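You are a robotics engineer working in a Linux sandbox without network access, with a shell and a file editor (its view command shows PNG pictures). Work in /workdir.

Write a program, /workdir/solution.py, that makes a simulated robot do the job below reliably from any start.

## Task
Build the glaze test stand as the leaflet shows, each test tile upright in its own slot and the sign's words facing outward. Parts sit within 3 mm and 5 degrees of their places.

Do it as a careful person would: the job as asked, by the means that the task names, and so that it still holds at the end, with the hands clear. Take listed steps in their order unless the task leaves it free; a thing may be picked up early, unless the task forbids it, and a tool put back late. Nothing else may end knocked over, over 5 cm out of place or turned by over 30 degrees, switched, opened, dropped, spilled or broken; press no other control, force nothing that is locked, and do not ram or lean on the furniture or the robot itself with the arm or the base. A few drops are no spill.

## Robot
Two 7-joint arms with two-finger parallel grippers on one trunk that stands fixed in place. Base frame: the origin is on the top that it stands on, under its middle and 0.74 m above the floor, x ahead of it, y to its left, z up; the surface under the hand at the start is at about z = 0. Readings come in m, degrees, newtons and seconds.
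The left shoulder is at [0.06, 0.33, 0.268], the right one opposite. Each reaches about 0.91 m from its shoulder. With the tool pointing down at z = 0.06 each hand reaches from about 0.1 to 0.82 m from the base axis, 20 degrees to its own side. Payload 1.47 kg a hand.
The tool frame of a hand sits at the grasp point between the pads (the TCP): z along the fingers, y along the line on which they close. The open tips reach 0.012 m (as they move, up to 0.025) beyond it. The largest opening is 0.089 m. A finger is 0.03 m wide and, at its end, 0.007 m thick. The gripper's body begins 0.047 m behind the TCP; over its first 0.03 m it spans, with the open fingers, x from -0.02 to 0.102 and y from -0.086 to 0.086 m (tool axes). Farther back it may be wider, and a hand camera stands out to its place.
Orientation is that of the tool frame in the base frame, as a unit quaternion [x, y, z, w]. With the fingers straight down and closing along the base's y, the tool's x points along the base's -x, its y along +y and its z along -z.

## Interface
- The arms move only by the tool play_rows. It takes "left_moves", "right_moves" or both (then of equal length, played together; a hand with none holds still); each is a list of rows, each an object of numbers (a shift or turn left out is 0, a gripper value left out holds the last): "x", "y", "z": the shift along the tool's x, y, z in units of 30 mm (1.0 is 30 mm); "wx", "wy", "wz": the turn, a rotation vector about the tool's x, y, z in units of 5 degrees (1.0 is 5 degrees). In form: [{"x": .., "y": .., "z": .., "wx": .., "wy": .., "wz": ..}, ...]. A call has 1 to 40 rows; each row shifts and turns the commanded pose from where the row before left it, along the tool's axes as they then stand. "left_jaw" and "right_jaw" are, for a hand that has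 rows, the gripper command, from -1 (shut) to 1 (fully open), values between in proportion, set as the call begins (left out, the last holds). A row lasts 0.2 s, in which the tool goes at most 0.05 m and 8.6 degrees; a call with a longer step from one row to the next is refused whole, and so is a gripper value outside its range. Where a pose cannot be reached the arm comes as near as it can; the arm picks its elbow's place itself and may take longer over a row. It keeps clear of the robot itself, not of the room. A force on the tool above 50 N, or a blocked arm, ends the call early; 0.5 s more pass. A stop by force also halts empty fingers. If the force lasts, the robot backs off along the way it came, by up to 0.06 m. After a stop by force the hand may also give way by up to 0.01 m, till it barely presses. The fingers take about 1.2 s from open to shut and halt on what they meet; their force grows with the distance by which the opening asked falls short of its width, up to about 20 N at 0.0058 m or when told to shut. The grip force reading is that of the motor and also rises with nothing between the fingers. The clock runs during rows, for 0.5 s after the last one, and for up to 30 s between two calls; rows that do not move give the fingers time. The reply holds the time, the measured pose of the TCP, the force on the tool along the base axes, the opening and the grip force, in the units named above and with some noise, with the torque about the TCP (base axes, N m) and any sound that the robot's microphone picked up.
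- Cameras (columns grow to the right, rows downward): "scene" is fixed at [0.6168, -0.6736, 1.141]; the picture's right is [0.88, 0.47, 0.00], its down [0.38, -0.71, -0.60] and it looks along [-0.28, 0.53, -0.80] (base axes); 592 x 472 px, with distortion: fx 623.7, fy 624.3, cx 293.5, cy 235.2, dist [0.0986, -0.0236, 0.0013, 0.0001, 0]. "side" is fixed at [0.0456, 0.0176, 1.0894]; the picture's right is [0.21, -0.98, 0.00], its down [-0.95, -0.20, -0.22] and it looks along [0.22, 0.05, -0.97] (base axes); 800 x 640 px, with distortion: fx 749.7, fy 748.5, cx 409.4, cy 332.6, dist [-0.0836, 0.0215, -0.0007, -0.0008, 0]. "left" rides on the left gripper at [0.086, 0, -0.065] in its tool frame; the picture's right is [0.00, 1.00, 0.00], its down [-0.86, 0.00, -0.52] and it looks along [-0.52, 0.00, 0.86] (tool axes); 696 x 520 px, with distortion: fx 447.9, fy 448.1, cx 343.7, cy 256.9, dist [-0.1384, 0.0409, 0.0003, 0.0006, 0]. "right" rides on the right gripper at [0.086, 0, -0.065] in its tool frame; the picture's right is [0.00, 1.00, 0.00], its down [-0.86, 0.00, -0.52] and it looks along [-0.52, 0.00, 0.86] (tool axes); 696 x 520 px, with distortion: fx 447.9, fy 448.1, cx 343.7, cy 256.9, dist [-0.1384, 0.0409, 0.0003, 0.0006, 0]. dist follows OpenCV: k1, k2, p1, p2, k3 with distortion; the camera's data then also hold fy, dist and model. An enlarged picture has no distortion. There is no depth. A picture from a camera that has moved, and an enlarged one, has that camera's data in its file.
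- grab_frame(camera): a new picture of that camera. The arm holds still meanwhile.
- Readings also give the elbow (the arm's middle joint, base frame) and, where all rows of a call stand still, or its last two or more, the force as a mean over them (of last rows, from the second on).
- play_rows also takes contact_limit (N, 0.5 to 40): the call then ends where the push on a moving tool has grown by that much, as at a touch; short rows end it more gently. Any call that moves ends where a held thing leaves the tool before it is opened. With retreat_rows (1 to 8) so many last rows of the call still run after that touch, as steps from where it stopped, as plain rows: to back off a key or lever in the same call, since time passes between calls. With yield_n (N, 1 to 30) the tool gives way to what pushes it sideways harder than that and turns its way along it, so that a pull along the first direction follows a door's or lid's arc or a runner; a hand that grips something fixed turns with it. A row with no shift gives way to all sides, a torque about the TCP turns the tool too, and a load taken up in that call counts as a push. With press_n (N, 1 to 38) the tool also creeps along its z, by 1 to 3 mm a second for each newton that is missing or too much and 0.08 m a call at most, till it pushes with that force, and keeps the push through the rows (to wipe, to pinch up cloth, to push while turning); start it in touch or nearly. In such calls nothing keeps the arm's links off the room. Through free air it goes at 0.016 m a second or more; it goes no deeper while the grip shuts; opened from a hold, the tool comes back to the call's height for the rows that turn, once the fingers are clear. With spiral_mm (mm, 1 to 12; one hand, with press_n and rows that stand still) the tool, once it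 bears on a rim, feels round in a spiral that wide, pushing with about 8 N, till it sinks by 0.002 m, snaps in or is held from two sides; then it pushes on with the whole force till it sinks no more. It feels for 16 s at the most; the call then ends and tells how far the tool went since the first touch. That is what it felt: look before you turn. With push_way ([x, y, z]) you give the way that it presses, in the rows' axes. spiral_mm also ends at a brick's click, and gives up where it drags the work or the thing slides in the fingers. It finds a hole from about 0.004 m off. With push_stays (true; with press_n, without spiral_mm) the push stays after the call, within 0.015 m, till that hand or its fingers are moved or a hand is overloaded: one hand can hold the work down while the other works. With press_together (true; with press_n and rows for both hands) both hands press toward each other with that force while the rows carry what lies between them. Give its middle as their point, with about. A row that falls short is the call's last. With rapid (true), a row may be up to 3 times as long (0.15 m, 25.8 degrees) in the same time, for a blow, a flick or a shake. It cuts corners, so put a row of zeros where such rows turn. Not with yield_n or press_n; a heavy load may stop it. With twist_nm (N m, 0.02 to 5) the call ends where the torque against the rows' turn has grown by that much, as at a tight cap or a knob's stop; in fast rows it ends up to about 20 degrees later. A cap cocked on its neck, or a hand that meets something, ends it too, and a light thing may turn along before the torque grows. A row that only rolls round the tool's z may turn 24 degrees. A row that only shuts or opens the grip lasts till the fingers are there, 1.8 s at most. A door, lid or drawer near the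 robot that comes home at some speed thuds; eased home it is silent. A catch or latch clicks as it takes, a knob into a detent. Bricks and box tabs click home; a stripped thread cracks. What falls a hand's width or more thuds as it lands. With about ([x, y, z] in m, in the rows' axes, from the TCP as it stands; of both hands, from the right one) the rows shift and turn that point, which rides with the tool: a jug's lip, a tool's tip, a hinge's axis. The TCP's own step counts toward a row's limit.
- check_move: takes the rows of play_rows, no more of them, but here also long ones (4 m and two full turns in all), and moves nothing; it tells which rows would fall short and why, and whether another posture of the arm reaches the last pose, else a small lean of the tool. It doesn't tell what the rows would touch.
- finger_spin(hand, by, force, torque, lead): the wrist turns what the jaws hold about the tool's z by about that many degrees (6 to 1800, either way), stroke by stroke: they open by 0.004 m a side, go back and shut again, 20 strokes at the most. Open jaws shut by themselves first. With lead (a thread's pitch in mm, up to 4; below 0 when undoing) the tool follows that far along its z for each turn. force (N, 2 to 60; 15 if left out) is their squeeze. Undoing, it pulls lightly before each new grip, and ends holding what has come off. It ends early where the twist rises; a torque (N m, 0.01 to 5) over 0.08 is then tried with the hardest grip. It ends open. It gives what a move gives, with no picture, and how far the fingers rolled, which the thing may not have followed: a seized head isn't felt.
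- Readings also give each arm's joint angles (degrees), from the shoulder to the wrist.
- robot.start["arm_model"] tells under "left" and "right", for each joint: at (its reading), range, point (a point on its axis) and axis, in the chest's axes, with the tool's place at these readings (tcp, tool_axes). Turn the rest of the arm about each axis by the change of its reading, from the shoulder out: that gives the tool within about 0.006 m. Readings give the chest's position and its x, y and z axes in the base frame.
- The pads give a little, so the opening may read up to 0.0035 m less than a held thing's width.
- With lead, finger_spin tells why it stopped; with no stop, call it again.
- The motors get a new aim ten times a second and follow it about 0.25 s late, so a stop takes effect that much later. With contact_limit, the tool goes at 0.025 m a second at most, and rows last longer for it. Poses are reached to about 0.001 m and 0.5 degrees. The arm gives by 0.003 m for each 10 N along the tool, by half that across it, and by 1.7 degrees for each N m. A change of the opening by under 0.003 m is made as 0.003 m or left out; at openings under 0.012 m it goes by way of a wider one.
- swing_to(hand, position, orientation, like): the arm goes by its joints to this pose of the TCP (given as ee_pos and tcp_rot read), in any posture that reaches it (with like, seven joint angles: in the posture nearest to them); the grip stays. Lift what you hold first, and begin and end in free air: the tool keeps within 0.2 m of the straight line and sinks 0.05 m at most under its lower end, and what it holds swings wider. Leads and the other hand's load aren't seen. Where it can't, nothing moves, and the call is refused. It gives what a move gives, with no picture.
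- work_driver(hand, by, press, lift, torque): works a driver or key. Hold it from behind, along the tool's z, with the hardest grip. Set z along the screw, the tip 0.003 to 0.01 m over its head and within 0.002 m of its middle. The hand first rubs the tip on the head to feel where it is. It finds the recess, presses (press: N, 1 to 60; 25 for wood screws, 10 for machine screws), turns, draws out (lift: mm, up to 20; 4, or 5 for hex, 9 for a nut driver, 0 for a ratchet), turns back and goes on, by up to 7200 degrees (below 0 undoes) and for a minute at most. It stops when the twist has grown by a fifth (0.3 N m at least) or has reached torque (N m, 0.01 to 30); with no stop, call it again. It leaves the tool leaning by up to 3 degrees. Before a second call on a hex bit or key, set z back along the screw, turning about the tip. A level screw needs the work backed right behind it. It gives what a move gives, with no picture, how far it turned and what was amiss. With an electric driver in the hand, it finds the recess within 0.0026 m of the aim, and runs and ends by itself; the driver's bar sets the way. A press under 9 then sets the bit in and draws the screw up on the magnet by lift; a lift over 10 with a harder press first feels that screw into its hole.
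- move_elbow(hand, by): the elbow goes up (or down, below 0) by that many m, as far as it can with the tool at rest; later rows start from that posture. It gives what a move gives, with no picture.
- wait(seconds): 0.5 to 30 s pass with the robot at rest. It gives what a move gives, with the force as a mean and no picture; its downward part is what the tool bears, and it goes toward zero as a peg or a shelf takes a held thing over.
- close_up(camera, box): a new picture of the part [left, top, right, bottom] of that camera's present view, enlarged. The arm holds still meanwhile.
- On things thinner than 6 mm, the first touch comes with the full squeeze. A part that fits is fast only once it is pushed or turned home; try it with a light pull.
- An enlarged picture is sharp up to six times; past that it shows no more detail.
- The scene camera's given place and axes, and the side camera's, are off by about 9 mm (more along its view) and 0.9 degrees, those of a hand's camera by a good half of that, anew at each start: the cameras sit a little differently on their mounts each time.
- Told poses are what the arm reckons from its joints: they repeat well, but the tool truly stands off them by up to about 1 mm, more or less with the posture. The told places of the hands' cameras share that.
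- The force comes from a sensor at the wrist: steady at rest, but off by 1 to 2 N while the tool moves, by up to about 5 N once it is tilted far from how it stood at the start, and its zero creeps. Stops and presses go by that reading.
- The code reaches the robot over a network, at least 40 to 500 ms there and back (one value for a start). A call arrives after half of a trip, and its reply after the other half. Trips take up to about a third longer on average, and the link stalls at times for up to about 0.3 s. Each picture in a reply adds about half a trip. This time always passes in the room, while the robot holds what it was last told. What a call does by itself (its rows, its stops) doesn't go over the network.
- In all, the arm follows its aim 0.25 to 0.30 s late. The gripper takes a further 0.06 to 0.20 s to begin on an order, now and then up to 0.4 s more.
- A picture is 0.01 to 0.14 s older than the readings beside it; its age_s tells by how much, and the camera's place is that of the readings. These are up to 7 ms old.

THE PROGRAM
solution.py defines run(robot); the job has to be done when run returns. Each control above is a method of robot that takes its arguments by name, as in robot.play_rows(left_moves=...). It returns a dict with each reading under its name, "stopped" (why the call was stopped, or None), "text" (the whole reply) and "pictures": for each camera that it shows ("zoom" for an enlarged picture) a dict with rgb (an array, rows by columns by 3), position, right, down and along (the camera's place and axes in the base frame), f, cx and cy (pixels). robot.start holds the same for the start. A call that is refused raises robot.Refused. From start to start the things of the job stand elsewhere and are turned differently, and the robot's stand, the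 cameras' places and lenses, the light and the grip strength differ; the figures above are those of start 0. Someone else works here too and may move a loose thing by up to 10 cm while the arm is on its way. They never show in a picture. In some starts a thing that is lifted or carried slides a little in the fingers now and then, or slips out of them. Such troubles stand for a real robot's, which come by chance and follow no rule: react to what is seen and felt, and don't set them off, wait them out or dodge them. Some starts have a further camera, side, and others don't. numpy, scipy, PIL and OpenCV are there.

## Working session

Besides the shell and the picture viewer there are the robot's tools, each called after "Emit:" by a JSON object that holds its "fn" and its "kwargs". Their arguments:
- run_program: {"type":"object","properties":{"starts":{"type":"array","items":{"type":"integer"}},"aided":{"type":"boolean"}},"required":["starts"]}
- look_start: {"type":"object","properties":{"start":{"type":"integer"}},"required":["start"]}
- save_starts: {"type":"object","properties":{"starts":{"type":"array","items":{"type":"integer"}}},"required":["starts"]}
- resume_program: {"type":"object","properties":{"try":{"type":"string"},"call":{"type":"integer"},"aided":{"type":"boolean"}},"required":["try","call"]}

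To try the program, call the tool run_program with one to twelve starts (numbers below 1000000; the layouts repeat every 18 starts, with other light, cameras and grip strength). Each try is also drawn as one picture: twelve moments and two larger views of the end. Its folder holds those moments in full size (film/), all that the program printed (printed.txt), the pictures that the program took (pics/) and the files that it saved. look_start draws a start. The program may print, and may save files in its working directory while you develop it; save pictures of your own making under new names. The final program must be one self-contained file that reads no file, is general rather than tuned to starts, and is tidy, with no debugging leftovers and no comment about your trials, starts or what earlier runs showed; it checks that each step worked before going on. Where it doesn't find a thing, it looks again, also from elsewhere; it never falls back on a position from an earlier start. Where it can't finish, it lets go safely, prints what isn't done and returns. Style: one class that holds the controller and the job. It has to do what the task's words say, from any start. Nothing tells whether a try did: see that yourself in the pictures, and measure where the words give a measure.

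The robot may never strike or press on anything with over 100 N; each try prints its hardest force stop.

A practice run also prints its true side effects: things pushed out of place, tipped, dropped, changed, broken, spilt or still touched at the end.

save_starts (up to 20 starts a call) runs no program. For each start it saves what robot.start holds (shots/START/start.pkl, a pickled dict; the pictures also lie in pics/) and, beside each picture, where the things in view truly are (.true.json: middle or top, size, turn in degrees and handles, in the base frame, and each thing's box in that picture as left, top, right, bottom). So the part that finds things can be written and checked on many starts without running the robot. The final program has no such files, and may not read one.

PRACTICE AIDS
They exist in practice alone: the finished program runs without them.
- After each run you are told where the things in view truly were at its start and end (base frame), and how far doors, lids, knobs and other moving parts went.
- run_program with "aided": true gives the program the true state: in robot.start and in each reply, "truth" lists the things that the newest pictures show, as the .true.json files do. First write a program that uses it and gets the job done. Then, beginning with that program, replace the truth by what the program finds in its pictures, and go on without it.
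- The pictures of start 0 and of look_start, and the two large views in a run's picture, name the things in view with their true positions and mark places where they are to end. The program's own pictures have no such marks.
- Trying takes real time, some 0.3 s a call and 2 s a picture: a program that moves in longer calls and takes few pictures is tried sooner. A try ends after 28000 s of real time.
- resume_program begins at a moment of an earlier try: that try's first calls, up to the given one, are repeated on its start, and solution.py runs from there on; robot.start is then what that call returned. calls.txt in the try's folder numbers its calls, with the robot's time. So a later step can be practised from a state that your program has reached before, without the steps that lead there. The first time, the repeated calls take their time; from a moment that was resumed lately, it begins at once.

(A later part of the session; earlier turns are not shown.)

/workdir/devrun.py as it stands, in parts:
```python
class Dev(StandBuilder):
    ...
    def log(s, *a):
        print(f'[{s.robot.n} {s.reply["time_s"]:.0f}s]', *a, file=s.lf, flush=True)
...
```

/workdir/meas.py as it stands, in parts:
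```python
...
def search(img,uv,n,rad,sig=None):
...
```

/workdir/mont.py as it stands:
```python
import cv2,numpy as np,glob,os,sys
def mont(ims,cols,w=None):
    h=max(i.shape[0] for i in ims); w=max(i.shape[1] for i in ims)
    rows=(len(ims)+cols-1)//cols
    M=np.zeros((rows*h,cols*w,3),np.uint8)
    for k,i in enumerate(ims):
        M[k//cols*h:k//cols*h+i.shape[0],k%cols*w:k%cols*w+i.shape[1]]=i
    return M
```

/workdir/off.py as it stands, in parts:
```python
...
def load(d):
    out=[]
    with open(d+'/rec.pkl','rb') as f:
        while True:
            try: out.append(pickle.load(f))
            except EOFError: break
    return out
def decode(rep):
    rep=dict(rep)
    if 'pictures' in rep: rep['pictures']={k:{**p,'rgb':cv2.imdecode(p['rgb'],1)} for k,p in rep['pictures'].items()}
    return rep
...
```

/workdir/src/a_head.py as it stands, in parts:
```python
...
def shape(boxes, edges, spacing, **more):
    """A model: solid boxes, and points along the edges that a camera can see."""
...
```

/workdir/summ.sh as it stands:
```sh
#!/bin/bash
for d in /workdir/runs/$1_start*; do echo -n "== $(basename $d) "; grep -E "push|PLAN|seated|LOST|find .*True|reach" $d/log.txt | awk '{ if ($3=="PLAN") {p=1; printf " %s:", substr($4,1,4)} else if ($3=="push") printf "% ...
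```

Emit:
{"fn": "run_program", "kwargs": {"starts": [1,2,3,6,10,11,12,13,14,15,16,17]}}

```text
start 1: the program ran to its end; ended at 731 s after 300 calls; force stops 0; side effects: none; picture: runs/016_start1/film.png
truly, at the start (base frame, m): stepped side middle [0.277, 0.168, 0.057], turned -90.0 degrees; stepped side middle [0.277, 0.112, 0.057], turned -90.0 degrees; title sign middle [0.191, 0.141, 0.024], turned -90.0 degrees; slotted rail middle [0.33, 0.24, 0.009], turned 0.0 degrees; red test tile middle [0.319, -0.353, 0.034], turned -117.0 degrees; orange test tile middle [0.392, -0.325, 0.034], turned -117.0 degrees; yellow test tile middle [0.273, -0.329, 0.034], turned -117.0 degrees; slotted rail middle [0.386, 0.31, 0.009], turned 1.0 degrees; green test tile middle [0.246, -0.381, 0.034], turned -117.0 degrees; white test tile middle [0.339, -0.428, 0.034], turned -117.0 degrees; blue test tile middle [0.345, -0.301, 0.034], turned -117.0 degrees; slotted rail middle [0.334, 0.413, 0.009], turned -11.0 degrees; purple test tile middle [0.365, -0.377, 0.034], turned -117.0 degrees; pink test tile middle [0.293, -0.405, 0.034], turned -117.0 degrees; black test tile middle [0.299, -0.278, 0.034], turned -117.0 degrees; leaflet middle [0.581, -0.007, 0.133], turned -97.0 degrees
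truly, at the end (base frame, m): stepped side middle [0.332, 0.02, 0.058], turned -90.0 degrees; stepped side middle [0.332, -0.18, 0.058], turned -90.0 degrees; title sign middle [0.252, -0.08, 0.025], turned -90.0 degrees; slotted rail middle [0.333, -0.08, 0.072], turned -90.0 degrees; red test tile middle [0.293, -0.021, 0.067], turned 90.0 degrees; orange test tile middle [0.294, -0.08, 0.067], turned 90.0 degrees; yellow test tile middle [0.294, -0.137, 0.067], turned 90.0 degrees; slotted rail middle [0.293, -0.079, 0.042], turned -90.0 degrees; green test tile middle [0.334, -0.021, 0.097], turned 90.0 degrees; white test tile middle [0.334, -0.08, 0.097], turned 90.0 degrees; blue test tile middle [0.334, -0.138, 0.097], turned 90.0 degrees; slotted rail middle [0.373, -0.08, 0.102], turned -90.0 degrees; purple test tile middle [0.373, -0.022, 0.127], turned 91.0 degrees; pink test tile middle [0.374, -0.08, 0.127], turned 90.0 degrees; black test tile middle [0.374, -0.138, 0.127], turned 90.0 degrees
finished

start 2: the program ran to its end; ended at 552 s after 281 calls; force stops 0; side effects: none; picture: runs/016_start2/film.png
truly, at the start (base frame, m): stepped side middle [0.33, 0.328, 0.057], turned -88.0 degrees; stepped side middle [0.332, 0.272, 0.057], turned -88.0 degrees; title sign middle [0.245, 0.296, 0.024], turned -88.0 degrees; slotted rail middle [0.328, 0.4, 0.009], turned -2.0 degrees; red test tile middle [0.219, -0.168, 0.034], turned -83.0 degrees; orange test tile middle [0.264, -0.104, 0.034], turned -83.0 degrees; yellow test tile middle [0.167, -0.174, 0.034], turned -83.0 degrees; slotted rail middle [0.326, 0.454, 0.009], turned -2.0 degrees; green test tile middle [0.174, -0.231, 0.034], turned -83.0 degrees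; white test tile middle [0.277, -0.219, 0.034], turned -83.0 degrees; blue test tile middle [0.212, -0.11, 0.034], turned -83.0 degrees; slotted rail middle [0.32, 0.526, 0.009], turned 173.0 degrees; purple test tile middle [0.271, -0.162, 0.034], turned -83.0 degrees; pink test tile middle [0.226, -0.225, 0.034], turned -83.0 degrees; black test tile middle [0.161, -0.116, 0.034], turned -83.0 degrees; leaflet middle [0.618, 0.097, 0.133], turned -98.0 degrees
truly, at the end (base frame, m): stepped side middle [0.332, 0.171, 0.058], turned -90.0 degrees; stepped side middle [0.332, -0.03, 0.058], turned -90.0 degrees; title sign middle [0.255, 0.293, 0.033], turned -74.0 degrees; slotted rail middle [0.373, 0.07, 0.102], turned -90.0 degrees; red test tile middle [0.294, 0.128, 0.067], turned -90.0 degrees; orange test tile middle [0.294, 0.07, 0.067], turned -90.0 degrees; yellow test tile middle [0.294, 0.011, 0.067], turned -90.0 degrees; slotted rail middle [0.333, 0.07, 0.072], turned -90.0 degrees; green test tile middle [0.334, 0.128, 0.097], turned 91.0 degrees; white test tile middle [0.334, 0.07, 0.097], turned 90.0 degrees; blue test tile middle [0.334, 0.013, 0.097], turned -90.0 degrees; slotted rail middle [0.293, 0.07, 0.042], turned 90.0 degrees; purple test tile middle [0.373, 0.129, 0.127], turned -90.0 degrees; pink test tile middle [0.374, 0.07, 0.127], turned 90.0 degrees; black test tile middle [0.374, 0.013, 0.127], turned -90.0 degrees; parts block middle [0.316, 0.299, 0.008], turned -88.0 degrees
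LOST at call 281
Not done: the sign is not in its place

start 3: the program ran to its end; ended at 297 s after 131 calls; force stops 0; side effects: gt rail1 is still touched; picture: runs/016_start3/film.png
truly, at the start (base frame, m): stepped side middle [0.338, 0.162, 0.057], turned -72.0 degrees; stepped side middle [0.355, 0.108, 0.057], turned -72.0 degrees; title sign middle [0.264, 0.109, 0.024], turned -72.0 degrees; slotted rail middle [0.39, 0.416, 0.009], turned -157.0 degrees; red test tile middle [0.24, -0.406, 0.034], turned -63.0 degrees; orange test tile middle [0.261, -0.331, 0.034], turned -63.0 degrees; yellow test tile middle [0.194, -0.43, 0.034], turned -63.0 degrees; slotted rail middle [0.203, 0.259, 0.009], turned 0.0 degrees; green test tile middle [0.22, -0.481, 0.034], turned -63.0 degrees; white test tile middle [0.313, -0.435, 0.034], turned -63.0 degrees; blue test tile middle [0.214, -0.354, 0.034], turned -63.0 degrees; slotted rail middle [0.318, 0.314, 0.009], turned -3.0 degrees; purple test tile middle [0.287, -0.383, 0.034], turned -63.0 degrees; pink test tile middle [0.266, -0.458, 0.034], turned -63.0 degrees; black test tile middle [0.168, -0.378, 0.034], turned -63.0 degrees; leaflet middle [0.554, -0.252, 0.133], turned -90.0 degrees
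truly, at the end (base frame, m): stepped side middle [0.332, -0.019, 0.058], turned -90.0 degrees; stepped side middle [0.333, -0.22, 0.058], turned -90.0 degrees; title sign middle [0.264, 0.109, 0.024], turned -72.0 degrees; slotted rail middle [0.39, 0.416, 0.009], turned -157.0 degrees; red test tile middle [0.24, -0.406, 0.034], turned -63.0 degrees; orange test tile middle [0.261, -0.331, 0.034], turned -63.0 degrees; yellow test tile middle [0.194, -0.43, 0.034], turned -63.0 degrees; slotted rail middle [0.333, -0.137, 0.069], turned -90.0 degrees; green test tile middle [0.22, -0.481, 0.034], turned -63.0 degrees; white test tile middle [0.313, -0.435, 0.034], turned -63.0 degrees; blue test tile middle [0.214, -0.354, 0.034], turned -63.0 degrees; slotted rail middle [0.293, -0.122, 0.043], turned -90.0 degrees; purple test tile middle [0.287, -0.383, 0.034], turned -63.0 degrees; pink test tile middle [0.266, -0.458, 0.034], turned -63.0 degrees; black test tile middle [0.168, -0.378, 0.034], turned -63.0 degrees; slate plinth middle [0.32, -0.125, 0.009], turned -90.0 degrees
Not done: the rail is not in its place

start 6: the program ran to its end; ended at 667 s after 322 calls; force stops 0; side effects: none; picture: runs/016_start6/film.png
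truly, at the start (base frame, m): stepped side middle [0.299, 0.361, 0.057], turned -94.0 degrees; stepped side middle [0.296, 0.305, 0.057], turned -94.0 degrees; title sign middle [0.212, 0.339, 0.024], turned -94.0 degrees; slotted rail middle [0.245, 0.46, 0.009], turned 3.0 degrees; red test tile middle [0.305, -0.127, 0.034], turned -97.0 degrees; orange test tile middle [0.363, -0.076, 0.034], turned -97.0 degrees; yellow test tile middle [0.253, -0.121, 0.034], turned -97.0 degrees; slotted rail middle [0.225, 0.523, 0.009], turned -4.0 degrees; green test tile middle [0.246, -0.178, 0.034], turned -97.0 degrees; white test tile middle [0.35, -0.191, 0.034], turned -97.0 degrees; blue test tile middle [0.312, -0.069, 0.034], turned -97.0 degrees; slotted rail middle [0.429, 0.653, 0.009], turned -41.0 degrees; purple test tile middle [0.356, -0.133, 0.034], turned -97.0 degrees; pink test tile middle [0.298, -0.185, 0.034], turned -97.0 degrees; black test tile middle [0.26, -0.063, 0.034], turned -97.0 degrees; leaflet middle [0.606, 0.074, 0.133], turned -93.0 degrees
truly, at the end (base frame, m): stepped side middle [0.332, 0.22, 0.058], turned -90.0 degrees; stepped side middle [0.332, 0.02, 0.058], turned -90.0 degrees; title sign middle [0.252, 0.12, 0.025], turned -90.0 degrees; slotted rail middle [0.293, 0.12, 0.042], turned -90.0 degrees; red test tile middle [0.293, 0.178, 0.067], turned 90.0 degrees; orange test tile middle [0.293, 0.12, 0.067], turned 90.0 degrees; yellow test tile middle [0.293, 0.062, 0.067], turned 90.0 degrees; slotted rail middle [0.372, 0.12, 0.102], turned -90.0 degrees; green test tile middle [0.332, 0.179, 0.097], turned 90.0 degrees; white test tile middle [0.333, 0.12, 0.097], turned 90.0 degrees; blue test tile middle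 [0.333, 0.062, 0.097], turned 90.0 degrees; slotted rail middle [0.332, 0.12, 0.072], turned -90.0 degrees; purple test tile middle [0.372, 0.178, 0.127], turned 90.0 degrees; pink test tile middle [0.372, 0.12, 0.127], turned 90.0 degrees; black test tile middle [0.372, 0.062, 0.127], turned 90.0 degrees
finished

start 10: the program ran to its end; ended at 783 s after 330 calls; force stops 0; side effects: none; picture: runs/016_start10/film.png
truly, at the start (base frame, m): stepped side middle [0.435, 0.151, 0.057], turned -88.0 degrees; stepped side middle [0.436, 0.095, 0.057], turned -88.0 degrees; title sign middle [0.349, 0.12, 0.024], turned -88.0 degrees; slotted rail middle [0.241, 0.227, 0.009], turned 3.0 degrees; red test tile middle [0.266, -0.322, 0.034], turned -91.0 degrees; orange test tile middle [0.319, -0.266, 0.034], turned -91.0 degrees; yellow test tile middle [0.214, -0.321, 0.034], turned -91.0 degrees; slotted rail middle [0.287, 0.285, 0.009], turned 0.0 degrees; green test tile middle [0.212, -0.379, 0.034], turned -91.0 degrees; white test tile middle [0.316, -0.382, 0.034], turned -91.0 degrees; blue test tile middle [0.267, -0.264, 0.034], turned -91.0 degrees; slotted rail middle [0.298, 0.431, 0.009], turned -58.0 degrees; purple test tile middle [0.318, -0.324, 0.034], turned -91.0 degrees; pink test tile middle [0.264, -0.38, 0.034], turned -91.0 degrees; black test tile middle [0.215, -0.263, 0.034], turned -91.0 degrees; leaflet middle [0.639, -0.084, 0.133], turned -89.0 degrees
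truly, at the end (base frame, m): stepped side middle [0.332, 0.02, 0.058], turned -90.0 degrees; stepped side middle [0.332, -0.18, 0.058], turned -90.0 degrees; title sign middle [0.252, -0.08, 0.025], turned -90.0 degrees; slotted rail middle [0.293, -0.08, 0.042], turned -90.0 degrees; red test tile middle [0.294, -0.023, 0.067], turned 90.0 degrees; orange test tile middle [0.294, -0.08, 0.067], turned 90.0 degrees; yellow test tile middle [0.294, -0.138, 0.067], turned 90.0 degrees; slotted rail middle [0.333, -0.08, 0.072], turned -90.0 degrees; green test tile middle [0.333, -0.021, 0.097], turned 90.0 degrees; white test tile middle [0.334, -0.079, 0.097], turned 90.0 degrees; blue test tile middle [0.334, -0.138, 0.097], turned 90.0 degrees; slotted rail middle [0.373, -0.08, 0.102], turned -90.0 degrees; purple test tile middle [0.374, -0.022, 0.127], turned 90.0 degrees; pink test tile middle [0.374, -0.08, 0.127], turned 90.0 degrees; black test tile middle [0.373, -0.138, 0.127], turned 91.0 degrees
finished

start 11: the program ran to its end; ended at 639 s after 295 calls; force stops 0; side effects: none; picture: runs/016_start11/film.png
truly, at the start (base frame, m): stepped side middle [0.319, 0.256, 0.057], turned -88.0 degrees; stepped side middle [0.321, 0.2, 0.057], turned -88.0 degrees; title sign middle [0.234, 0.226, 0.024], turned -88.0 degrees; slotted rail middle [0.307, 0.342, 0.009], turned -9.0 degrees; red test tile middle [0.372, -0.257, 0.034], turned -93.0 degrees; orange test tile middle [0.426, -0.202, 0.034], turned -93.0 degrees; yellow test tile middle [0.32, -0.254, 0.034], turned -93.0 degrees; slotted rail middle [0.485, 0.502, 0.009], turned 41.0 degrees; green test tile middle [0.317, -0.312, 0.034], turned -93.0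 degrees; white test tile middle [0.421, -0.317, 0.034], turned -93.0 degrees; blue test tile middle [0.375, -0.199, 0.034], turned -93.0 degrees; slotted rail middle [0.205, 0.488, 0.009], turned 29.0 degrees; purple test tile middle [0.423, -0.26, 0.034], turned -93.0 degrees; pink test tile middle [0.369, -0.315, 0.034], turned -93.0 degrees; black test tile middle [0.323, -0.196, 0.034], turned -93.0 degrees; parts block middle [0.305, 0.228, 0.008], turned -88.0 degrees
truly, at the end (base frame, m): stepped side middle [0.332, 0.12, 0.058], turned -90.0 degrees; stepped side middle [0.333, -0.08, 0.058], turned -90.0 degrees; title sign middle [0.252, 0.023, 0.031], turned -90.0 degrees; slotted rail middle [0.293, 0.02, 0.042], turned -90.0 degrees; red test tile middle [0.293, 0.078, 0.067], turned 90.0 degrees; orange test tile middle [0.293, 0.021, 0.067], turned 90.0 degrees; yellow test tile middle [0.294, -0.038, 0.067], turned 90.0 degrees; slotted rail middle [0.373, 0.02, 0.102], turned -90.0 degrees; green test tile middle [0.333, 0.079, 0.097], turned 90.0 degrees; white test tile middle [0.333, 0.021, 0.097], turned 90.0 degrees; blue test tile middle [0.333, -0.037, 0.097], turned 90.0 degrees; slotted rail middle [0.333, 0.021, 0.072], turned -90.0 degrees; purple test tile middle [0.373, 0.078, 0.127], turned 90.0 degrees; pink test tile middle [0.373, 0.02, 0.127], turned 90.0 degrees; black test tile middle [0.373, -0.038, 0.127], turned 90.0 degrees
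finished

start 12: the program ran to its end; ended at 598 s after 305 calls; force stops 0; side effects: none; picture: runs/016_start12/film.png
truly, at the start (base frame, m): stepped side middle [0.346, 0.263, 0.057], turned -87.0 degrees; stepped side middle [0.35, 0.207, 0.057], turned -87.0 degrees; title sign middle [0.262, 0.23, 0.024], turned -87.0 degrees; slotted rail middle [0.343, 0.337, 0.009], turned 3.0 degrees; red test tile middle [0.241, -0.25, 0.034], turned -86.0 degrees; orange test tile middle [0.289, -0.188, 0.034], turned -86.0 degrees; yellow test tile middle [0.189, -0.253, 0.034], turned -86.0 degrees; slotted rail middle [0.444, 0.4, 0.009], turned 180.0 degrees; green test tile middle [0.193, -0.311, 0.034], turned -86.0 degrees; white test tile middle [0.297, -0.304, 0.034], turned -86.0 degrees; blue test tile middle [0.237, -0.192, 0.034], turned -86.0 degrees; slotted rail middle [0.287, 0.535, 0.009], turned -127.0 degrees; purple test tile middle [0.293, -0.246, 0.034], turned -86.0 degrees; pink test tile middle [0.245, -0.308, 0.034], turned -86.0 degrees; black test tile middle [0.185, -0.195, 0.034], turned -86.0 degrees; leaflet middle [0.6, -0.106, 0.133], turned -105.0 degrees
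truly, at the end (base frame, m): stepped side middle [0.332, 0.12, 0.058], turned -90.0 degrees; stepped side middle [0.333, -0.08, 0.058], turned -90.0 degrees; title sign middle [0.252, 0.02, 0.025], turned -90.0 degrees; slotted rail middle [0.293, 0.02, 0.042], turned -90.0 degrees; red test tile middle [0.293, 0.078, 0.067], turned 90.0 degrees; orange test tile middle [0.293, 0.02, 0.067], turned -90.0 degrees; yellow test tile middle [0.293, -0.037, 0.067], turned 90.0 degrees; slotted rail middle [0.373, 0.021, 0.102], turned 90.0 degrees; green test tile middle [0.332, 0.079, 0.097], turned 90.0 degrees; white test tile middle [0.333, 0.02, 0.097], turned 91.0 degrees; blue test tile middle [0.333, -0.037, 0.097], turned -90.0 degrees; slotted rail middle [0.332, 0.021, 0.072], turned 91.0 degrees; purple test tile middle [0.372, 0.078, 0.127], turned 90.0 degrees; pink test tile middle [0.372, 0.021, 0.127], turned 90.0 degrees; black test tile middle [0.373, -0.037, 0.127], turned -89.0 degrees
finished

start 13: the program ran to its end; ended at 127 s after 44 calls; force stops 0; side effects: none; picture: runs/016_start13/film.png
truly, at the start (base frame, m): stepped side middle [0.403, 0.257, 0.057], turned -90.0 degrees; stepped side middle [0.403, 0.201, 0.057], turned -90.0 degrees; title sign middle [0.317, 0.229, 0.024], turned -90.0 degrees; slotted rail middle [0.342, 0.353, 0.009], turned -1.0 degrees; red test tile middle [0.32, -0.234, 0.034], turned -115.0 degrees; orange test tile middle [0.392, -0.204, 0.034], turned -115.0 degrees; yellow test tile middle [0.273, -0.212, 0.034], turned -115.0 degrees; slotted rail middle [0.33, 0.4, 0.009], turned 0.0 degrees; green test tile middle [0.248, -0.264, 0.034], turned -115.0 degrees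; white test tile middle [0.342, -0.309, 0.034], turned -115.0 degrees; blue test tile middle [0.345, -0.182, 0.034], turned -115.0 degrees; slotted rail middle [0.368, 0.531, 0.009], turned 123.0 degrees; purple test tile middle [0.367, -0.256, 0.034], turned -115.0 degrees; pink test tile middle [0.295, -0.287, 0.034], turned -115.0 degrees; black test tile middle [0.298, -0.159, 0.034], turned -115.0 degrees; parts block middle [0.388, 0.229, 0.008], turned -90.0 degrees
truly, at the end (base frame, m): stepped side middle [0.402, 0.258, 0.057], turned -90.0 degrees; stepped side middle [0.405, 0.122, 0.023], turned -180.0 degrees; title sign middle [0.317, 0.229, 0.024], turned -90.0 degrees; slotted rail middle [0.342, 0.353, 0.009], turned -1.0 degrees; red test tile middle [0.32, -0.234, 0.034], turned -115.0 degrees; orange test tile middle [0.392, -0.204, 0.034], turned -115.0 degrees; yellow test tile middle [0.273, -0.212, 0.034], turned -115.0 degrees; slotted rail middle [0.33, 0.4, 0.009], turned 0.0 degrees; green test tile middle [0.248, -0.264, 0.034], turned -115.0 degrees; white test tile middle [0.342, -0.309, 0.034], turned -115.0 degrees; blue test tile middle [0.345, -0.182, 0.034], turned -115.0 degrees; slotted rail middle [0.368, 0.531, 0.009], turned 123.0 degrees; purple test tile middle [0.367, -0.256, 0.034], turned -115.0 degrees; pink test tile middle [0.295, -0.287, 0.034], turned -115.0 degrees; black test tile middle [0.298, -0.159, 0.034], turned -115.0 degrees; slate plinth middle [0.32, 0.02, 0.009], turned -90.0 degrees
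LOST at call 44
Not done: the side is not in its place

start 14: the program ran to its end; ended at 614 s after 300 calls; force stops 0; side effects: none; picture: runs/016_start14/film.png
truly, at the start (base frame, m): stepped side middle [0.348, 0.26, 0.057], turned -89.0 degrees; stepped side middle [0.349, 0.204, 0.057], turned -89.0 degrees; title sign middle [0.262, 0.231, 0.024], turned -89.0 degrees; slotted rail middle [0.348, 0.333, 0.009], turned -6.0 degrees; red test tile middle [0.423, -0.219, 0.034], turned -89.0 degrees; orange test tile middle [0.474, -0.16, 0.034], turned -89.0 degrees; yellow test tile middle [0.371, -0.219, 0.034], turned -89.0 degrees; slotted rail middle [0.328, 0.407, 0.009], turned 0.0 degrees; green test tile middle [0.371, -0.277, 0.034], turned -89.0 degrees; white test tile middle [0.475, -0.276, 0.034], turned -89.0 degrees; blue test tile middle [0.422, -0.161, 0.034], turned -89.0 degrees; slotted rail middle [0.298, 0.488, 0.009], turned -11.0 degrees; purple test tile middle [0.475, -0.218, 0.034], turned -89.0 degrees; pink test tile middle [0.423, -0.277, 0.034], turned -89.0 degrees; black test tile middle [0.37, -0.161, 0.034], turned -89.0 degrees; tile setter middle [0.423, -0.219, 0.008], turned -89.0 degrees
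truly, at the end (base frame, m): stepped side middle [0.332, 0.12, 0.058], turned -90.0 degrees; stepped side middle [0.333, -0.08, 0.058], turned -90.0 degrees; title sign middle [0.252, 0.023, 0.031], turned -90.0 degrees; slotted rail middle [0.293, 0.02, 0.042], turned -90.0 degrees; red test tile middle [0.293, 0.078, 0.067], turned 90.0 degrees; orange test tile middle [0.293, 0.02, 0.067], turned 90.0 degrees; yellow test tile middle [0.293, -0.038, 0.067], turned 90.0 degrees; slotted rail middle [0.333, 0.02, 0.072], turned -90.0 degrees; green test tile middle [0.333, 0.078, 0.097], turned 90.0 degrees; white test tile middle [0.334, 0.02, 0.097], turned 90.0 degrees; blue test tile middle [0.334, -0.038, 0.097], turned 90.0 degrees; slotted rail middle [0.373, 0.02, 0.102], turned -90.0 degrees; purple test tile middle [0.372, 0.078, 0.127], turned 90.0 degrees; pink test tile middle [0.373, 0.021, 0.127], turned 90.0 degrees; black test tile middle [0.374, -0.038, 0.127], turned 90.0 degrees
finished

start 15: the program ran to its end; ended at 641 s after 296 calls; force stops 0; side effects: none; picture: runs/016_start15/film.png
truly, at the start (base frame, m): stepped side middle [0.309, 0.222, 0.057], turned -94.0 degrees; stepped side middle [0.305, 0.166, 0.057], turned -94.0 degrees; title sign middle [0.222, 0.2, 0.024], turned -94.0 degrees; slotted rail middle [0.339, 0.332, 0.009], turned -7.0 degrees; red test tile middle [0.27, -0.322, 0.034], turned -68.0 degrees; orange test tile middle [0.296, -0.249, 0.034], turned -68.0 degrees; yellow test tile middle [0.222, -0.342, 0.034], turned -68.0 degrees; slotted rail middle [0.292, 0.536, 0.009], turned 7.0 degrees; green test tile middle [0.244, -0.396, 0.034], turned -68.0 degrees;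 white test tile middle [0.34, -0.356, 0.034], turned -68.0 degrees; blue test tile middle [0.248, -0.269, 0.034], turned -68.0 degrees; slotted rail middle [0.203, 0.44, 0.009], turned -6.0 degrees; purple test tile middle [0.318, -0.303, 0.034], turned -68.0 degrees; pink test tile middle [0.292, -0.376, 0.034], turned -68.0 degrees; black test tile middle [0.2, -0.288, 0.034], turned -68.0 degrees; leaflet middle [0.549, -0.118, 0.133], turned -86.0 degrees
truly, at the end (base frame, m): stepped side middle [0.282, 0.07, 0.058], turned -90.0 degrees; stepped side middle [0.282, -0.13, 0.058], turned -90.0 degrees; title sign middle [0.202, -0.03, 0.025], turned -90.0 degrees; slotted rail middle [0.243, -0.03, 0.042], turned -90.0 degrees; red test tile middle [0.243, 0.028, 0.067], turned 90.0 degrees; orange test tile middle [0.243, -0.029, 0.067], turned 90.0 degrees; yellow test tile middle [0.243, -0.087, 0.067], turned 90.0 degrees; slotted rail middle [0.283, -0.03, 0.072], turned -90.0 degrees; green test tile middle [0.283, 0.028, 0.097], turned -90.0 degrees; white test tile middle [0.283, -0.03, 0.097], turned -90.0 degrees; blue test tile middle [0.284, -0.088, 0.097], turned 90.0 degrees; slotted rail middle [0.323, -0.03, 0.102], turned 90.0 degrees; purple test tile middle [0.322, 0.029, 0.127], turned -90.0 degrees; pink test tile middle [0.323, -0.03, 0.127], turned 91.0 degrees; black test tile middle [0.323, -0.088, 0.127], turned -89.0 degrees
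finished

start 16: the program ran to its end; ended at 729 s after 300 calls; force stops 0; side effects: none; picture: runs/016_start16/film.png
truly, at the start (base frame, m): stepped side middle [0.278, 0.118, 0.057], turned -86.0 degrees; stepped side middle [0.282, 0.062, 0.057], turned -86.0 degrees; title sign middle [0.194, 0.085, 0.024], turned -86.0 degrees; slotted rail middle [0.331, 0.194, 0.009], turned -3.0 degrees; red test tile middle [0.265, -0.424, 0.034], turned -126.0 degrees; orange test tile middle [0.341, -0.408, 0.034], turned -126.0 degrees; yellow test tile middle [0.223, -0.394, 0.034], turned -126.0 degrees; slotted rail middle [0.383, 0.251, 0.009], turned -1.0 degrees; green test tile middle [0.189, -0.441, 0.034], turned -126.0 degrees; white test tile middle [0.273, -0.502, 0.034], turned -126.0 degrees; blue test tile middle [0.299, -0.377, 0.034], turned -126.0 degrees; slotted rail middle [0.272, 0.352, 0.009], turned 153.0 degrees; purple test tile middle [0.307, -0.455, 0.034], turned -126.0 degrees; pink test tile middle [0.231, -0.471, 0.034], turned -126.0 degrees; black test tile middle [0.257, -0.347, 0.034], turned -126.0 degrees; leaflet middle [0.544, -0.146, 0.133], turned -81.0 degrees
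truly, at the end (base frame, m): stepped side middle [0.332, -0.03, 0.058], turned -90.0 degrees; stepped side middle [0.332, -0.23, 0.058], turned -90.0 degrees; title sign middle [0.253, -0.13, 0.025], turned -90.0 degrees; slotted rail middle [0.292, -0.13, 0.042], turned -90.0 degrees; red test tile middle [0.292, -0.072, 0.067], turned 90.0 degrees; orange test tile middle [0.293, -0.13, 0.067], turned 90.0 degrees; yellow test tile middle [0.293, -0.188, 0.067], turned 91.0 degrees; slotted rail middle [0.371, -0.13, 0.102], turned -90.0 degrees; green test tile middle [0.331, -0.072, 0.097], turned 90.0 degrees; white test tile middle [0.331, -0.13, 0.097], turned 90.0 degrees; blue test tile middle [0.332, -0.188, 0.097], turned 91.0 degrees; slotted rail middle [0.332, -0.13, 0.072], turned 90.0 degrees; purple test tile middle [0.371, -0.072, 0.127], turned 90.0 degrees; pink test tile middle [0.372, -0.13, 0.127], turned 90.0 degrees; black test tile middle [0.372, -0.188, 0.127], turned 90.0 degrees
finished

start 17: the program ran to its end; ended at 637 s after 296 calls; force stops 0; side effects: none; picture: runs/016_start17/film.png
truly, at the start (base frame, m): stepped side middle [0.323, 0.175, 0.057], turned -123.0 degrees; stepped side middle [0.292, 0.128, 0.057], turned -123.0 degrees; title sign middle [0.236, 0.199, 0.024], turned -123.0 degrees; slotted rail middle [0.299, 0.46, 0.009], turned -177.0 degrees; red test tile middle [0.265, -0.367, 0.034], turned -120.0 degrees; orange test tile middle [0.339, -0.343, 0.034], turned -120.0 degrees; yellow test tile middle [0.22, -0.342, 0.034], turned -120.0 degrees; slotted rail middle [0.355, 0.299, 0.009], turned -1.0 degrees; green test tile middle [0.191, -0.392, 0.034], turned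 -120.0 degrees; white test tile middle [0.282, -0.444, 0.034], turned -120.0 degrees; blue test tile middle [0.294, -0.317, 0.034], turned -120.0 degrees; slotted rail middle [0.402, 0.392, 0.009], turned 175.0 degrees; purple test tile middle [0.31, -0.393, 0.034], turned -120.0 degrees; pink test tile middle [0.236, -0.418, 0.034], turned -120.0 degrees; black test tile middle [0.249, -0.291, 0.034], turned -120.0 degrees; slate plinth middle [0.32, -0.08, 0.009], turned -90.0 degrees
truly, at the end (base frame, m): stepped side middle [0.332, 0.02, 0.058], turned -90.0 degrees; stepped side middle [0.333, -0.18, 0.058], turned -90.0 degrees; title sign middle [0.252, -0.08, 0.025], turned -90.0 degrees; slotted rail middle [0.373, -0.08, 0.102], turned 90.0 degrees; red test tile middle [0.293, -0.022, 0.067], turned 90.0 degrees; orange test tile middle [0.293, -0.079, 0.067], turned 90.0 degrees; yellow test tile middle [0.293, -0.137, 0.067], turned 90.0 degrees; slotted rail middle [0.293, -0.08, 0.042], turned -90.0 degrees; green test tile middle [0.333, -0.023, 0.097], turned 90.0 degrees; white test tile middle [0.334, -0.081, 0.097], turned 90.0 degrees; blue test tile middle [0.334, -0.139, 0.097], turned 90.0 degrees; slotted rail middle [0.333, -0.081, 0.072], turned 90.0 degrees; purple test tile middle [0.373, -0.021, 0.127], turned 90.0 degrees; pink test tile middle [0.373, -0.08, 0.127], turned 90.0 degrees; black test tile middle [0.374, -0.137, 0.127], turned 90.0 degrees
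finished
```

```bash
cd /workdir; ./summ.sh 016 | paste - - | cut -c1-260; for s in 2 13; do grep -B7 LOST runs/016_start$s/log.txt | cut -c1-420; done; echo; grep -A22 "PLAN sign" runs/016_start11/log.txt | cut -c1-130 | tail -17
```

```text
== 016_start1  side:0.7, side:0.6, rail:-0.2, rail:-0.2, rail:-0.1, purp:-0.1, pink:0.5, blac:0.0, gree:0.3, whit:0.7, blue:0.7, red:0.8, oran:0.7, yell:0.1, sign:2.2,	finished
== 016_start10  side:0.7, side:0.5, rail:-0.0, rail:0.1, rail:0.1, purp:0.6, pink:0.4, blac:0.4, gree:0.2, whit:0.8, blue:0.4, red:10.7,13.0,1.4, oran:0.9, yell:0.4, sign:-0.1,	finished
== 016_start11  side:0.8, side:0.4, rail:0.1, rail:-0.1, rail:-0.3, purp:0.1, pink:0.6, blac:0.1, gree:0.5, whit:0.4, blue:0.5, red:0.6, oran:0.6, yell:0.7, sign:3.0,2.5,	finished
== 016_start12  side:0.6, side:0.1, rail:-0.5, rail:-0.5, rail:-0.6, purp:0.1, pink:0.2, blac:0.1, gree:-0.2, whit:0.4, blue:0.3, red:-0.3, oran:0.7, yell:-0.0, sign:0.3,	finished
== 016_start13  side:LOST[44]	Not done: the side is not in its place
== 016_start14  side:1.0, side:1.1, rail:0.2, rail:0.2, rail:-0.1, purp:-0.2, pink:-0.2, blac:-0.1, gree:0.0, whit:0.6, blue:0.1, red:0.2, oran:0.6, yell:-0.2, sign:0.8,	finished
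== 016_start15  side:0.8, side:1.0, rail:-0.0, rail:-0.3, rail:0.4, purp:-0.2, pink:-0.2, blac:-0.1, gree:0.7, whit:0.3, blue:-0.0, red:-0.1, oran:0.7, yell:-0.0, sign:1.5,	finished
== 016_start16  side:0.2, side:-0.3, rail:-0.4, rail:0.4, rail:0.3, purp:0.0, pink:-0.1, blac:-0.5, gree:0.1, whit:0.4, blue:-0.0, red:0.0, oran:0.3, yell:0.1, sign:1.6,	finished
== 016_start17  side:0.0, side:-0.5, rail:-0.3, rail:-0.6, rail:-0.7, purp:0.1, pink:0.2, blac:0.0, gree:0.0, whit:0.3, blue:0.6, red:0.3, oran:0.7, yell:0.1, sign:-1.6,	finished
== 016_start2  side:0.2, side:0.7, rail:-0.4, rail:0.0, rail:-0.1, purp:0.4, pink:0.8, blac:0.8, gree:0.4, whit:1.0, blue:0.9, red:1.2, oran:1.2, yell:1.3, sign:LOST[281]	Not done: the sign is not in its place
== 016_start3  side:0.9, side:0.2, rail:-0.2, rail:5.5,6.3,7.5,9.4,	Not done: the rail is not in its place
== 016_start6  side:0.4, side:0.5, rail:-0.2, rail:-0.1, rail:-0.0, purp:-0.1, pink:0.1, blac:-0.2, gree:0.3, whit:0.3, blue:0.3, red:0.4, oran:0.6, yell:0.6, sign:-0.7, sign:2.1,	finished
[269 526s]   seated 0.94 [ 0.57  0.04  2.    0.11 -1.01 -0.16]
[269 526s] PLAN sign ('left', array([ -0.  , -38.23,  49.47]), 93, 5, 3, np.float64(2.12), 'block', 6)
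[274 540s]    fit block 2 0.84 [ 0.1   0.15  0.    0.    0.   -0.11]
[274 540s]    fit sign 1 0.83 [ 0.02 -0.03  0.    0.    0.   -0.03]
[276 543s]    fit block 2 0.85 [-0.14 -0.49  0.    0.    0.    0.03]
[276 543s]    fit sign 1 0.81 [0.05 0.5  0.   0.   0.   0.06]
[278 548s]   jaw 0 6.1 [0.2, -0.1, 0.0] [ -3.9 -31.6  49.8 171.4   9.7  46.  -57.2]
[281 552s]   LOST [292.9 259.4 155. ] time_s: 552.1
[35 111s]  sign [array([4.28, 3.87, 3.36], dtype=float32), array([5.22, 4.95, 4.53], dtype=float32)] [214.03   0.83 277.34]
[35 111s] PLAN side ('left', array([12.  ,  0.  , 62.82]), -180, 5, 3, np.float64(3.0), 'plinth', 10)
[37 113s]    fit block 4 0.77 [ 0.33 -0.03  0.    0.    0.   -0.02]
[37 113s]    fit side 1 0.72 [ 0.11 -0.11  0.    0.    0.   -0.01]
[39 116s]    fit block 4 0.76 [0.09 0.11 0.   0.   0.   0.03]
[39 116s]    fit side 1 0.76 [-0.04 -0.04  0.    0.    0.    0.05]
[41 122s]   jaw 0 10.1 [-0.3, -0.1, 0.2] [-31.7  -0.6  51.6 147.7   1.5  32.4  19.2]
[44 127s]   LOST [412.3  87.4 109.3] time_s: 127.1

[282 612s]    fit sign 1 0.94 [-0.13 -1.25 -0.25 -2.23 -0.16 -0.07]
[282 612s]    fit plinth 1 0.79 [-1.08  1.21  0.    0.    0.   -0.4 ]
[284 614s]    fit sign 1 0.94 [ 0.    0.12  1.11 -0.08 -0.    0.02]
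[284 614s]    fit plinth 1 0.84 [0.23 0.4  0.   0.   0.   0.  ]
[284 614s]   align sign [ 0.11 -0.51 15.39 -0.12 -0.1   0.22] worst 0.52 aim-told [ 0.  0.  0.  0. -0. -0.]
[285 618s]   STOP right stopped in row 17 (right hand): the force on the tool change [ 1.26  0.1  -4.28 -0.08  0.25  0.04] [-0.4, 
[285 618s]   push 3.05
[286 618s]    fit sign 1 0.79 [ 0.44  0.    0.16  0.56 -0.03 -0.08]
[286 618s]    fit plinth 1 0.89 [-0.34  0.    0.    0.    0.   -0.01]
[286 618s]   stuck sign [ 0.7   0.14  3.32  0.78 -0.17  0.08] worst 0.52 aim-told [-0. -0.  0. -0.  0. -0.]
[288 621s]    fit sign 1 0.90 [ 0.18 -0.12 -0.55 -0.19 -0.25  0.06]
[288 621s]    fit plinth 1 0.84 [ 0.38 -0.    0.    0.    0.    0.02]
[288 621s]   align sign [-0.07  0.17 13.51 -0.28  0.15  0.12] worst 0.18 aim-told [ 0.  0.  0.  0. -0.  0.]
[289 625s]   STOP right stopped in row 15 (right hand): the force on the tool change [ 1.23 -0.01 -3.69 -0.19  0.04  0.12] [-0.1, 
[289 625s]   push 2.49
[290 627s]   jaw 13 12.8 [-0.1, -0.3, 0.3] [ 49.1   1.6  10.  149.    1.6  28.5 -32.6]
[292 629s]    fit plinth 16 0.65 [0.19 0.73 0.   0.   0.   0.04]
```

```bash
cd /workdir && grep -A60 "PLAN rail" runs/016_start3/log.txt | awk '/PLAN/{n++} n>=2' | cut -c1-125 | head -26; grep -h seated runs/016_start{11,14}/log.txt | awk 'NR==15||NR==30'
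```

```text
[87 213s] PLAN rail ('left', array([ -0.  , -25.14,  30.3 ]), 180, 5, 3, np.float64(2.7), 'plinth', 28)
[90 220s]    fit rail 1 0.96 [0.73 2.54 0.   0.   0.   0.09]
[90 220s]    fit rail 1 0.96 [0. 0. 0. 0. 0. 0.]
[92 223s]    fit rail 1 0.90 [ 0.09 -0.26  0.    0.    0.   -0.01]
[92 223s]    fit rail 1 0.90 [ 0. -0.  0.  0.  0.  0.]
[94 228s]   jaw 0 28.1 [-0.4, 0.1, 0.3] [-10.6 -27.4  39.7 174.8  32.3  43.3  -2.8]
[98 238s]    fit rail 1 0.15 [ 0.68  2.98  2.26  0.51 -0.15 -0.14]
[98 238s]    fit plinth 4 0.51 [-0.03  0.26  0.    0.    0.    0.05]
[100 241s]    fit rail 1 0.22 [ 0.04 -0.72 -0.35  0.18 -0.03  0.04]
[100 241s]    fit plinth 4 0.66 [-0.13  0.14  0.    0.    0.   -0.09]
[100 241s]   align rail [-0.38 -2.72 18.1   0.04 -0.03 -0.01] worst 2.72 aim-told [ 0.  0. -0. -0.  0. -0.]
[102 244s]    fit rail 1 0.21 [-0.59 -1.14  0.11 -0.37  0.07  0.11]
[102 244s]    fit plinth 4 0.66 [ 0.12  0.24  0.    0.    0.   -0.03]
[102 244s]   align rail [-0.89 -2.25 19.94 -0.59 -0.06  0.01] worst 2.26 aim-told [ 0.  0.  0. -0. -0.  0.]
[104 247s]    fit rail 1 0.23 [-0.17 -0.9   1.01  0.61 -0.02 -0.07]
[104 247s]    fit plinth 4 0.65 [ 0.    1.15  0.    0.    0.   -0.01]
[104 247s]   align rail [-0.59 -4.51 20.46  0.17  0.19 -0.02] worst 4.51 aim-told [ 0.  0.  0.  0. -0. -0.]
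[105 250s]   STOP left  [ 2.94  0.71 -3.41  0.14  0.45  0.08] [-0.1, -14.6, 7.6] [] [ 24.7  42.4  50.8  90.8 -36.7  74.5  -5.
[106 250s]    fit rail 1 0.26 [-0.12  0.06  0.15  0.54  0.02  0.01]
[106 250s]    fit plinth 4 0.65 [ 0.06  0.62  0.    0.    0.   -0.06]
[106 250s]   align rail [-0.79 -4.05 20.76  0.03 -0.14 -0.05] worst 4.07 aim-told [ 0. -0.  0.  0. -0.  0.]
[108 253s]    fit rail 1 0.22 [-0.27 -0.02  1.16  0.86  0.03  0.01]
[108 253s]    fit plinth 4 0.60 [-0.12  0.08  0.    0.    0.   -0.12]
[108 253s]   align rail [-0.65 -2.51 20.09  0.46 -0.14  0.01] worst 2.52 aim-told [ 0. -0. -0.  0.  0.  0.]
[110 255s]    fit rail 1 0.25 [-0.11  0.13  1.53  0.7   0.04  0.07]
[110 255s]    fit plinth 4 0.54 [-0.05 -0.47  0.    0.    0.   -0.09]
[292 629s]   seated 0.84 [ 0.23 -0.45 -0.78  0.6  -0.59 -0.09]
[298 607s]   seated 0.79 [ 0.05  0.54  0.77 -0.59 -0.5  -0.35]
```

```bash
cd /workdir && python3 - <<'E'
import cv2
from mont import mont
ims=[cv2.imread(f) for f in('runs/016_start3/o098_fit.jpg','runs/016_start3/o102_fit.jpg','runs/016_start11/o284_fit.jpg','runs/016_start11/o292_fit.jpg')]
cv2.imwrite('v/a.png',mont(ims,2))
E
```

```text
(no output)
```

View /workdir/v/a.png

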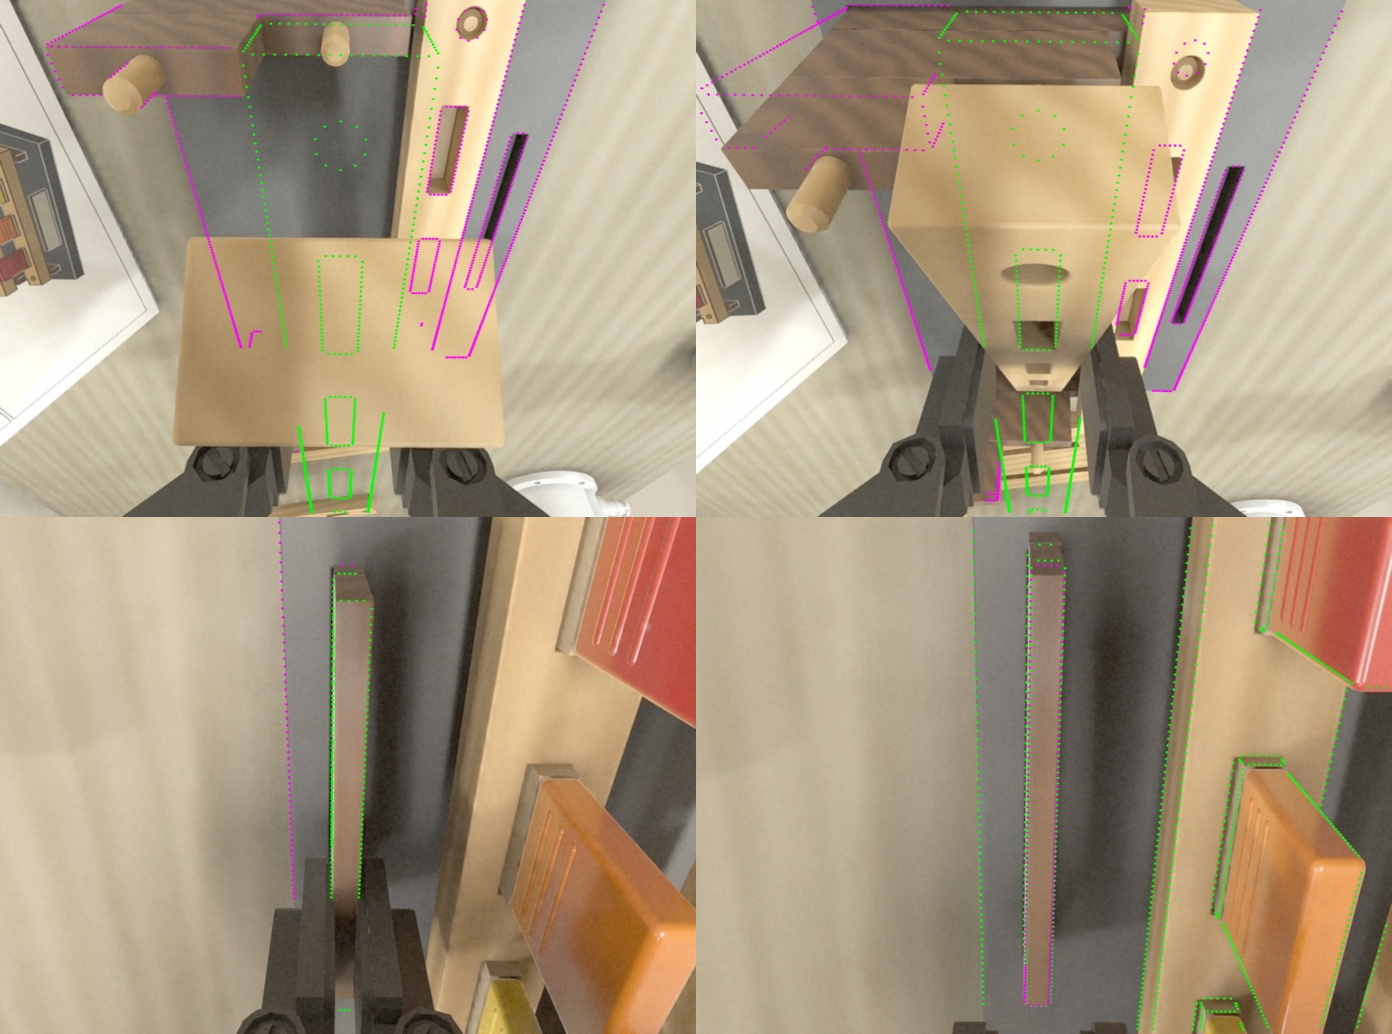

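```bash
cd /workdir && ls runs/016_start13/film | tail -3; python3 - <<'E'
from off import *
import re
s=4;k=int(re.search(r'\[(\d+) \d+s\]  sign',open(f'runs/015_start{s}/log.txt').read()).group(1))
a=decode(load(f'runs/015_start{s}')[k][2])['pictures']['zoom']['rgb'][...,::-1].copy()
ims=[a]
for s in(13,2):
    im=cv2.imread(f'runs/016_start{s}/film.png'); h,w=im.shape[:2]; print(im.shape)
    ims.append(cv2.resize(cv2.imread(sorted(glob.glob(f'runs/016_start{s}/film/*.*g'))[-1]),(652,520)))
cv2.imwrite('v/a.png',mont([cv2.resize(i,(560,430)) for i in ims],3))
E
```

```text
09_111s.png
10_127s.png
11_127s.png
(1000, 1280, 3)
(1000, 1280, 3)
```

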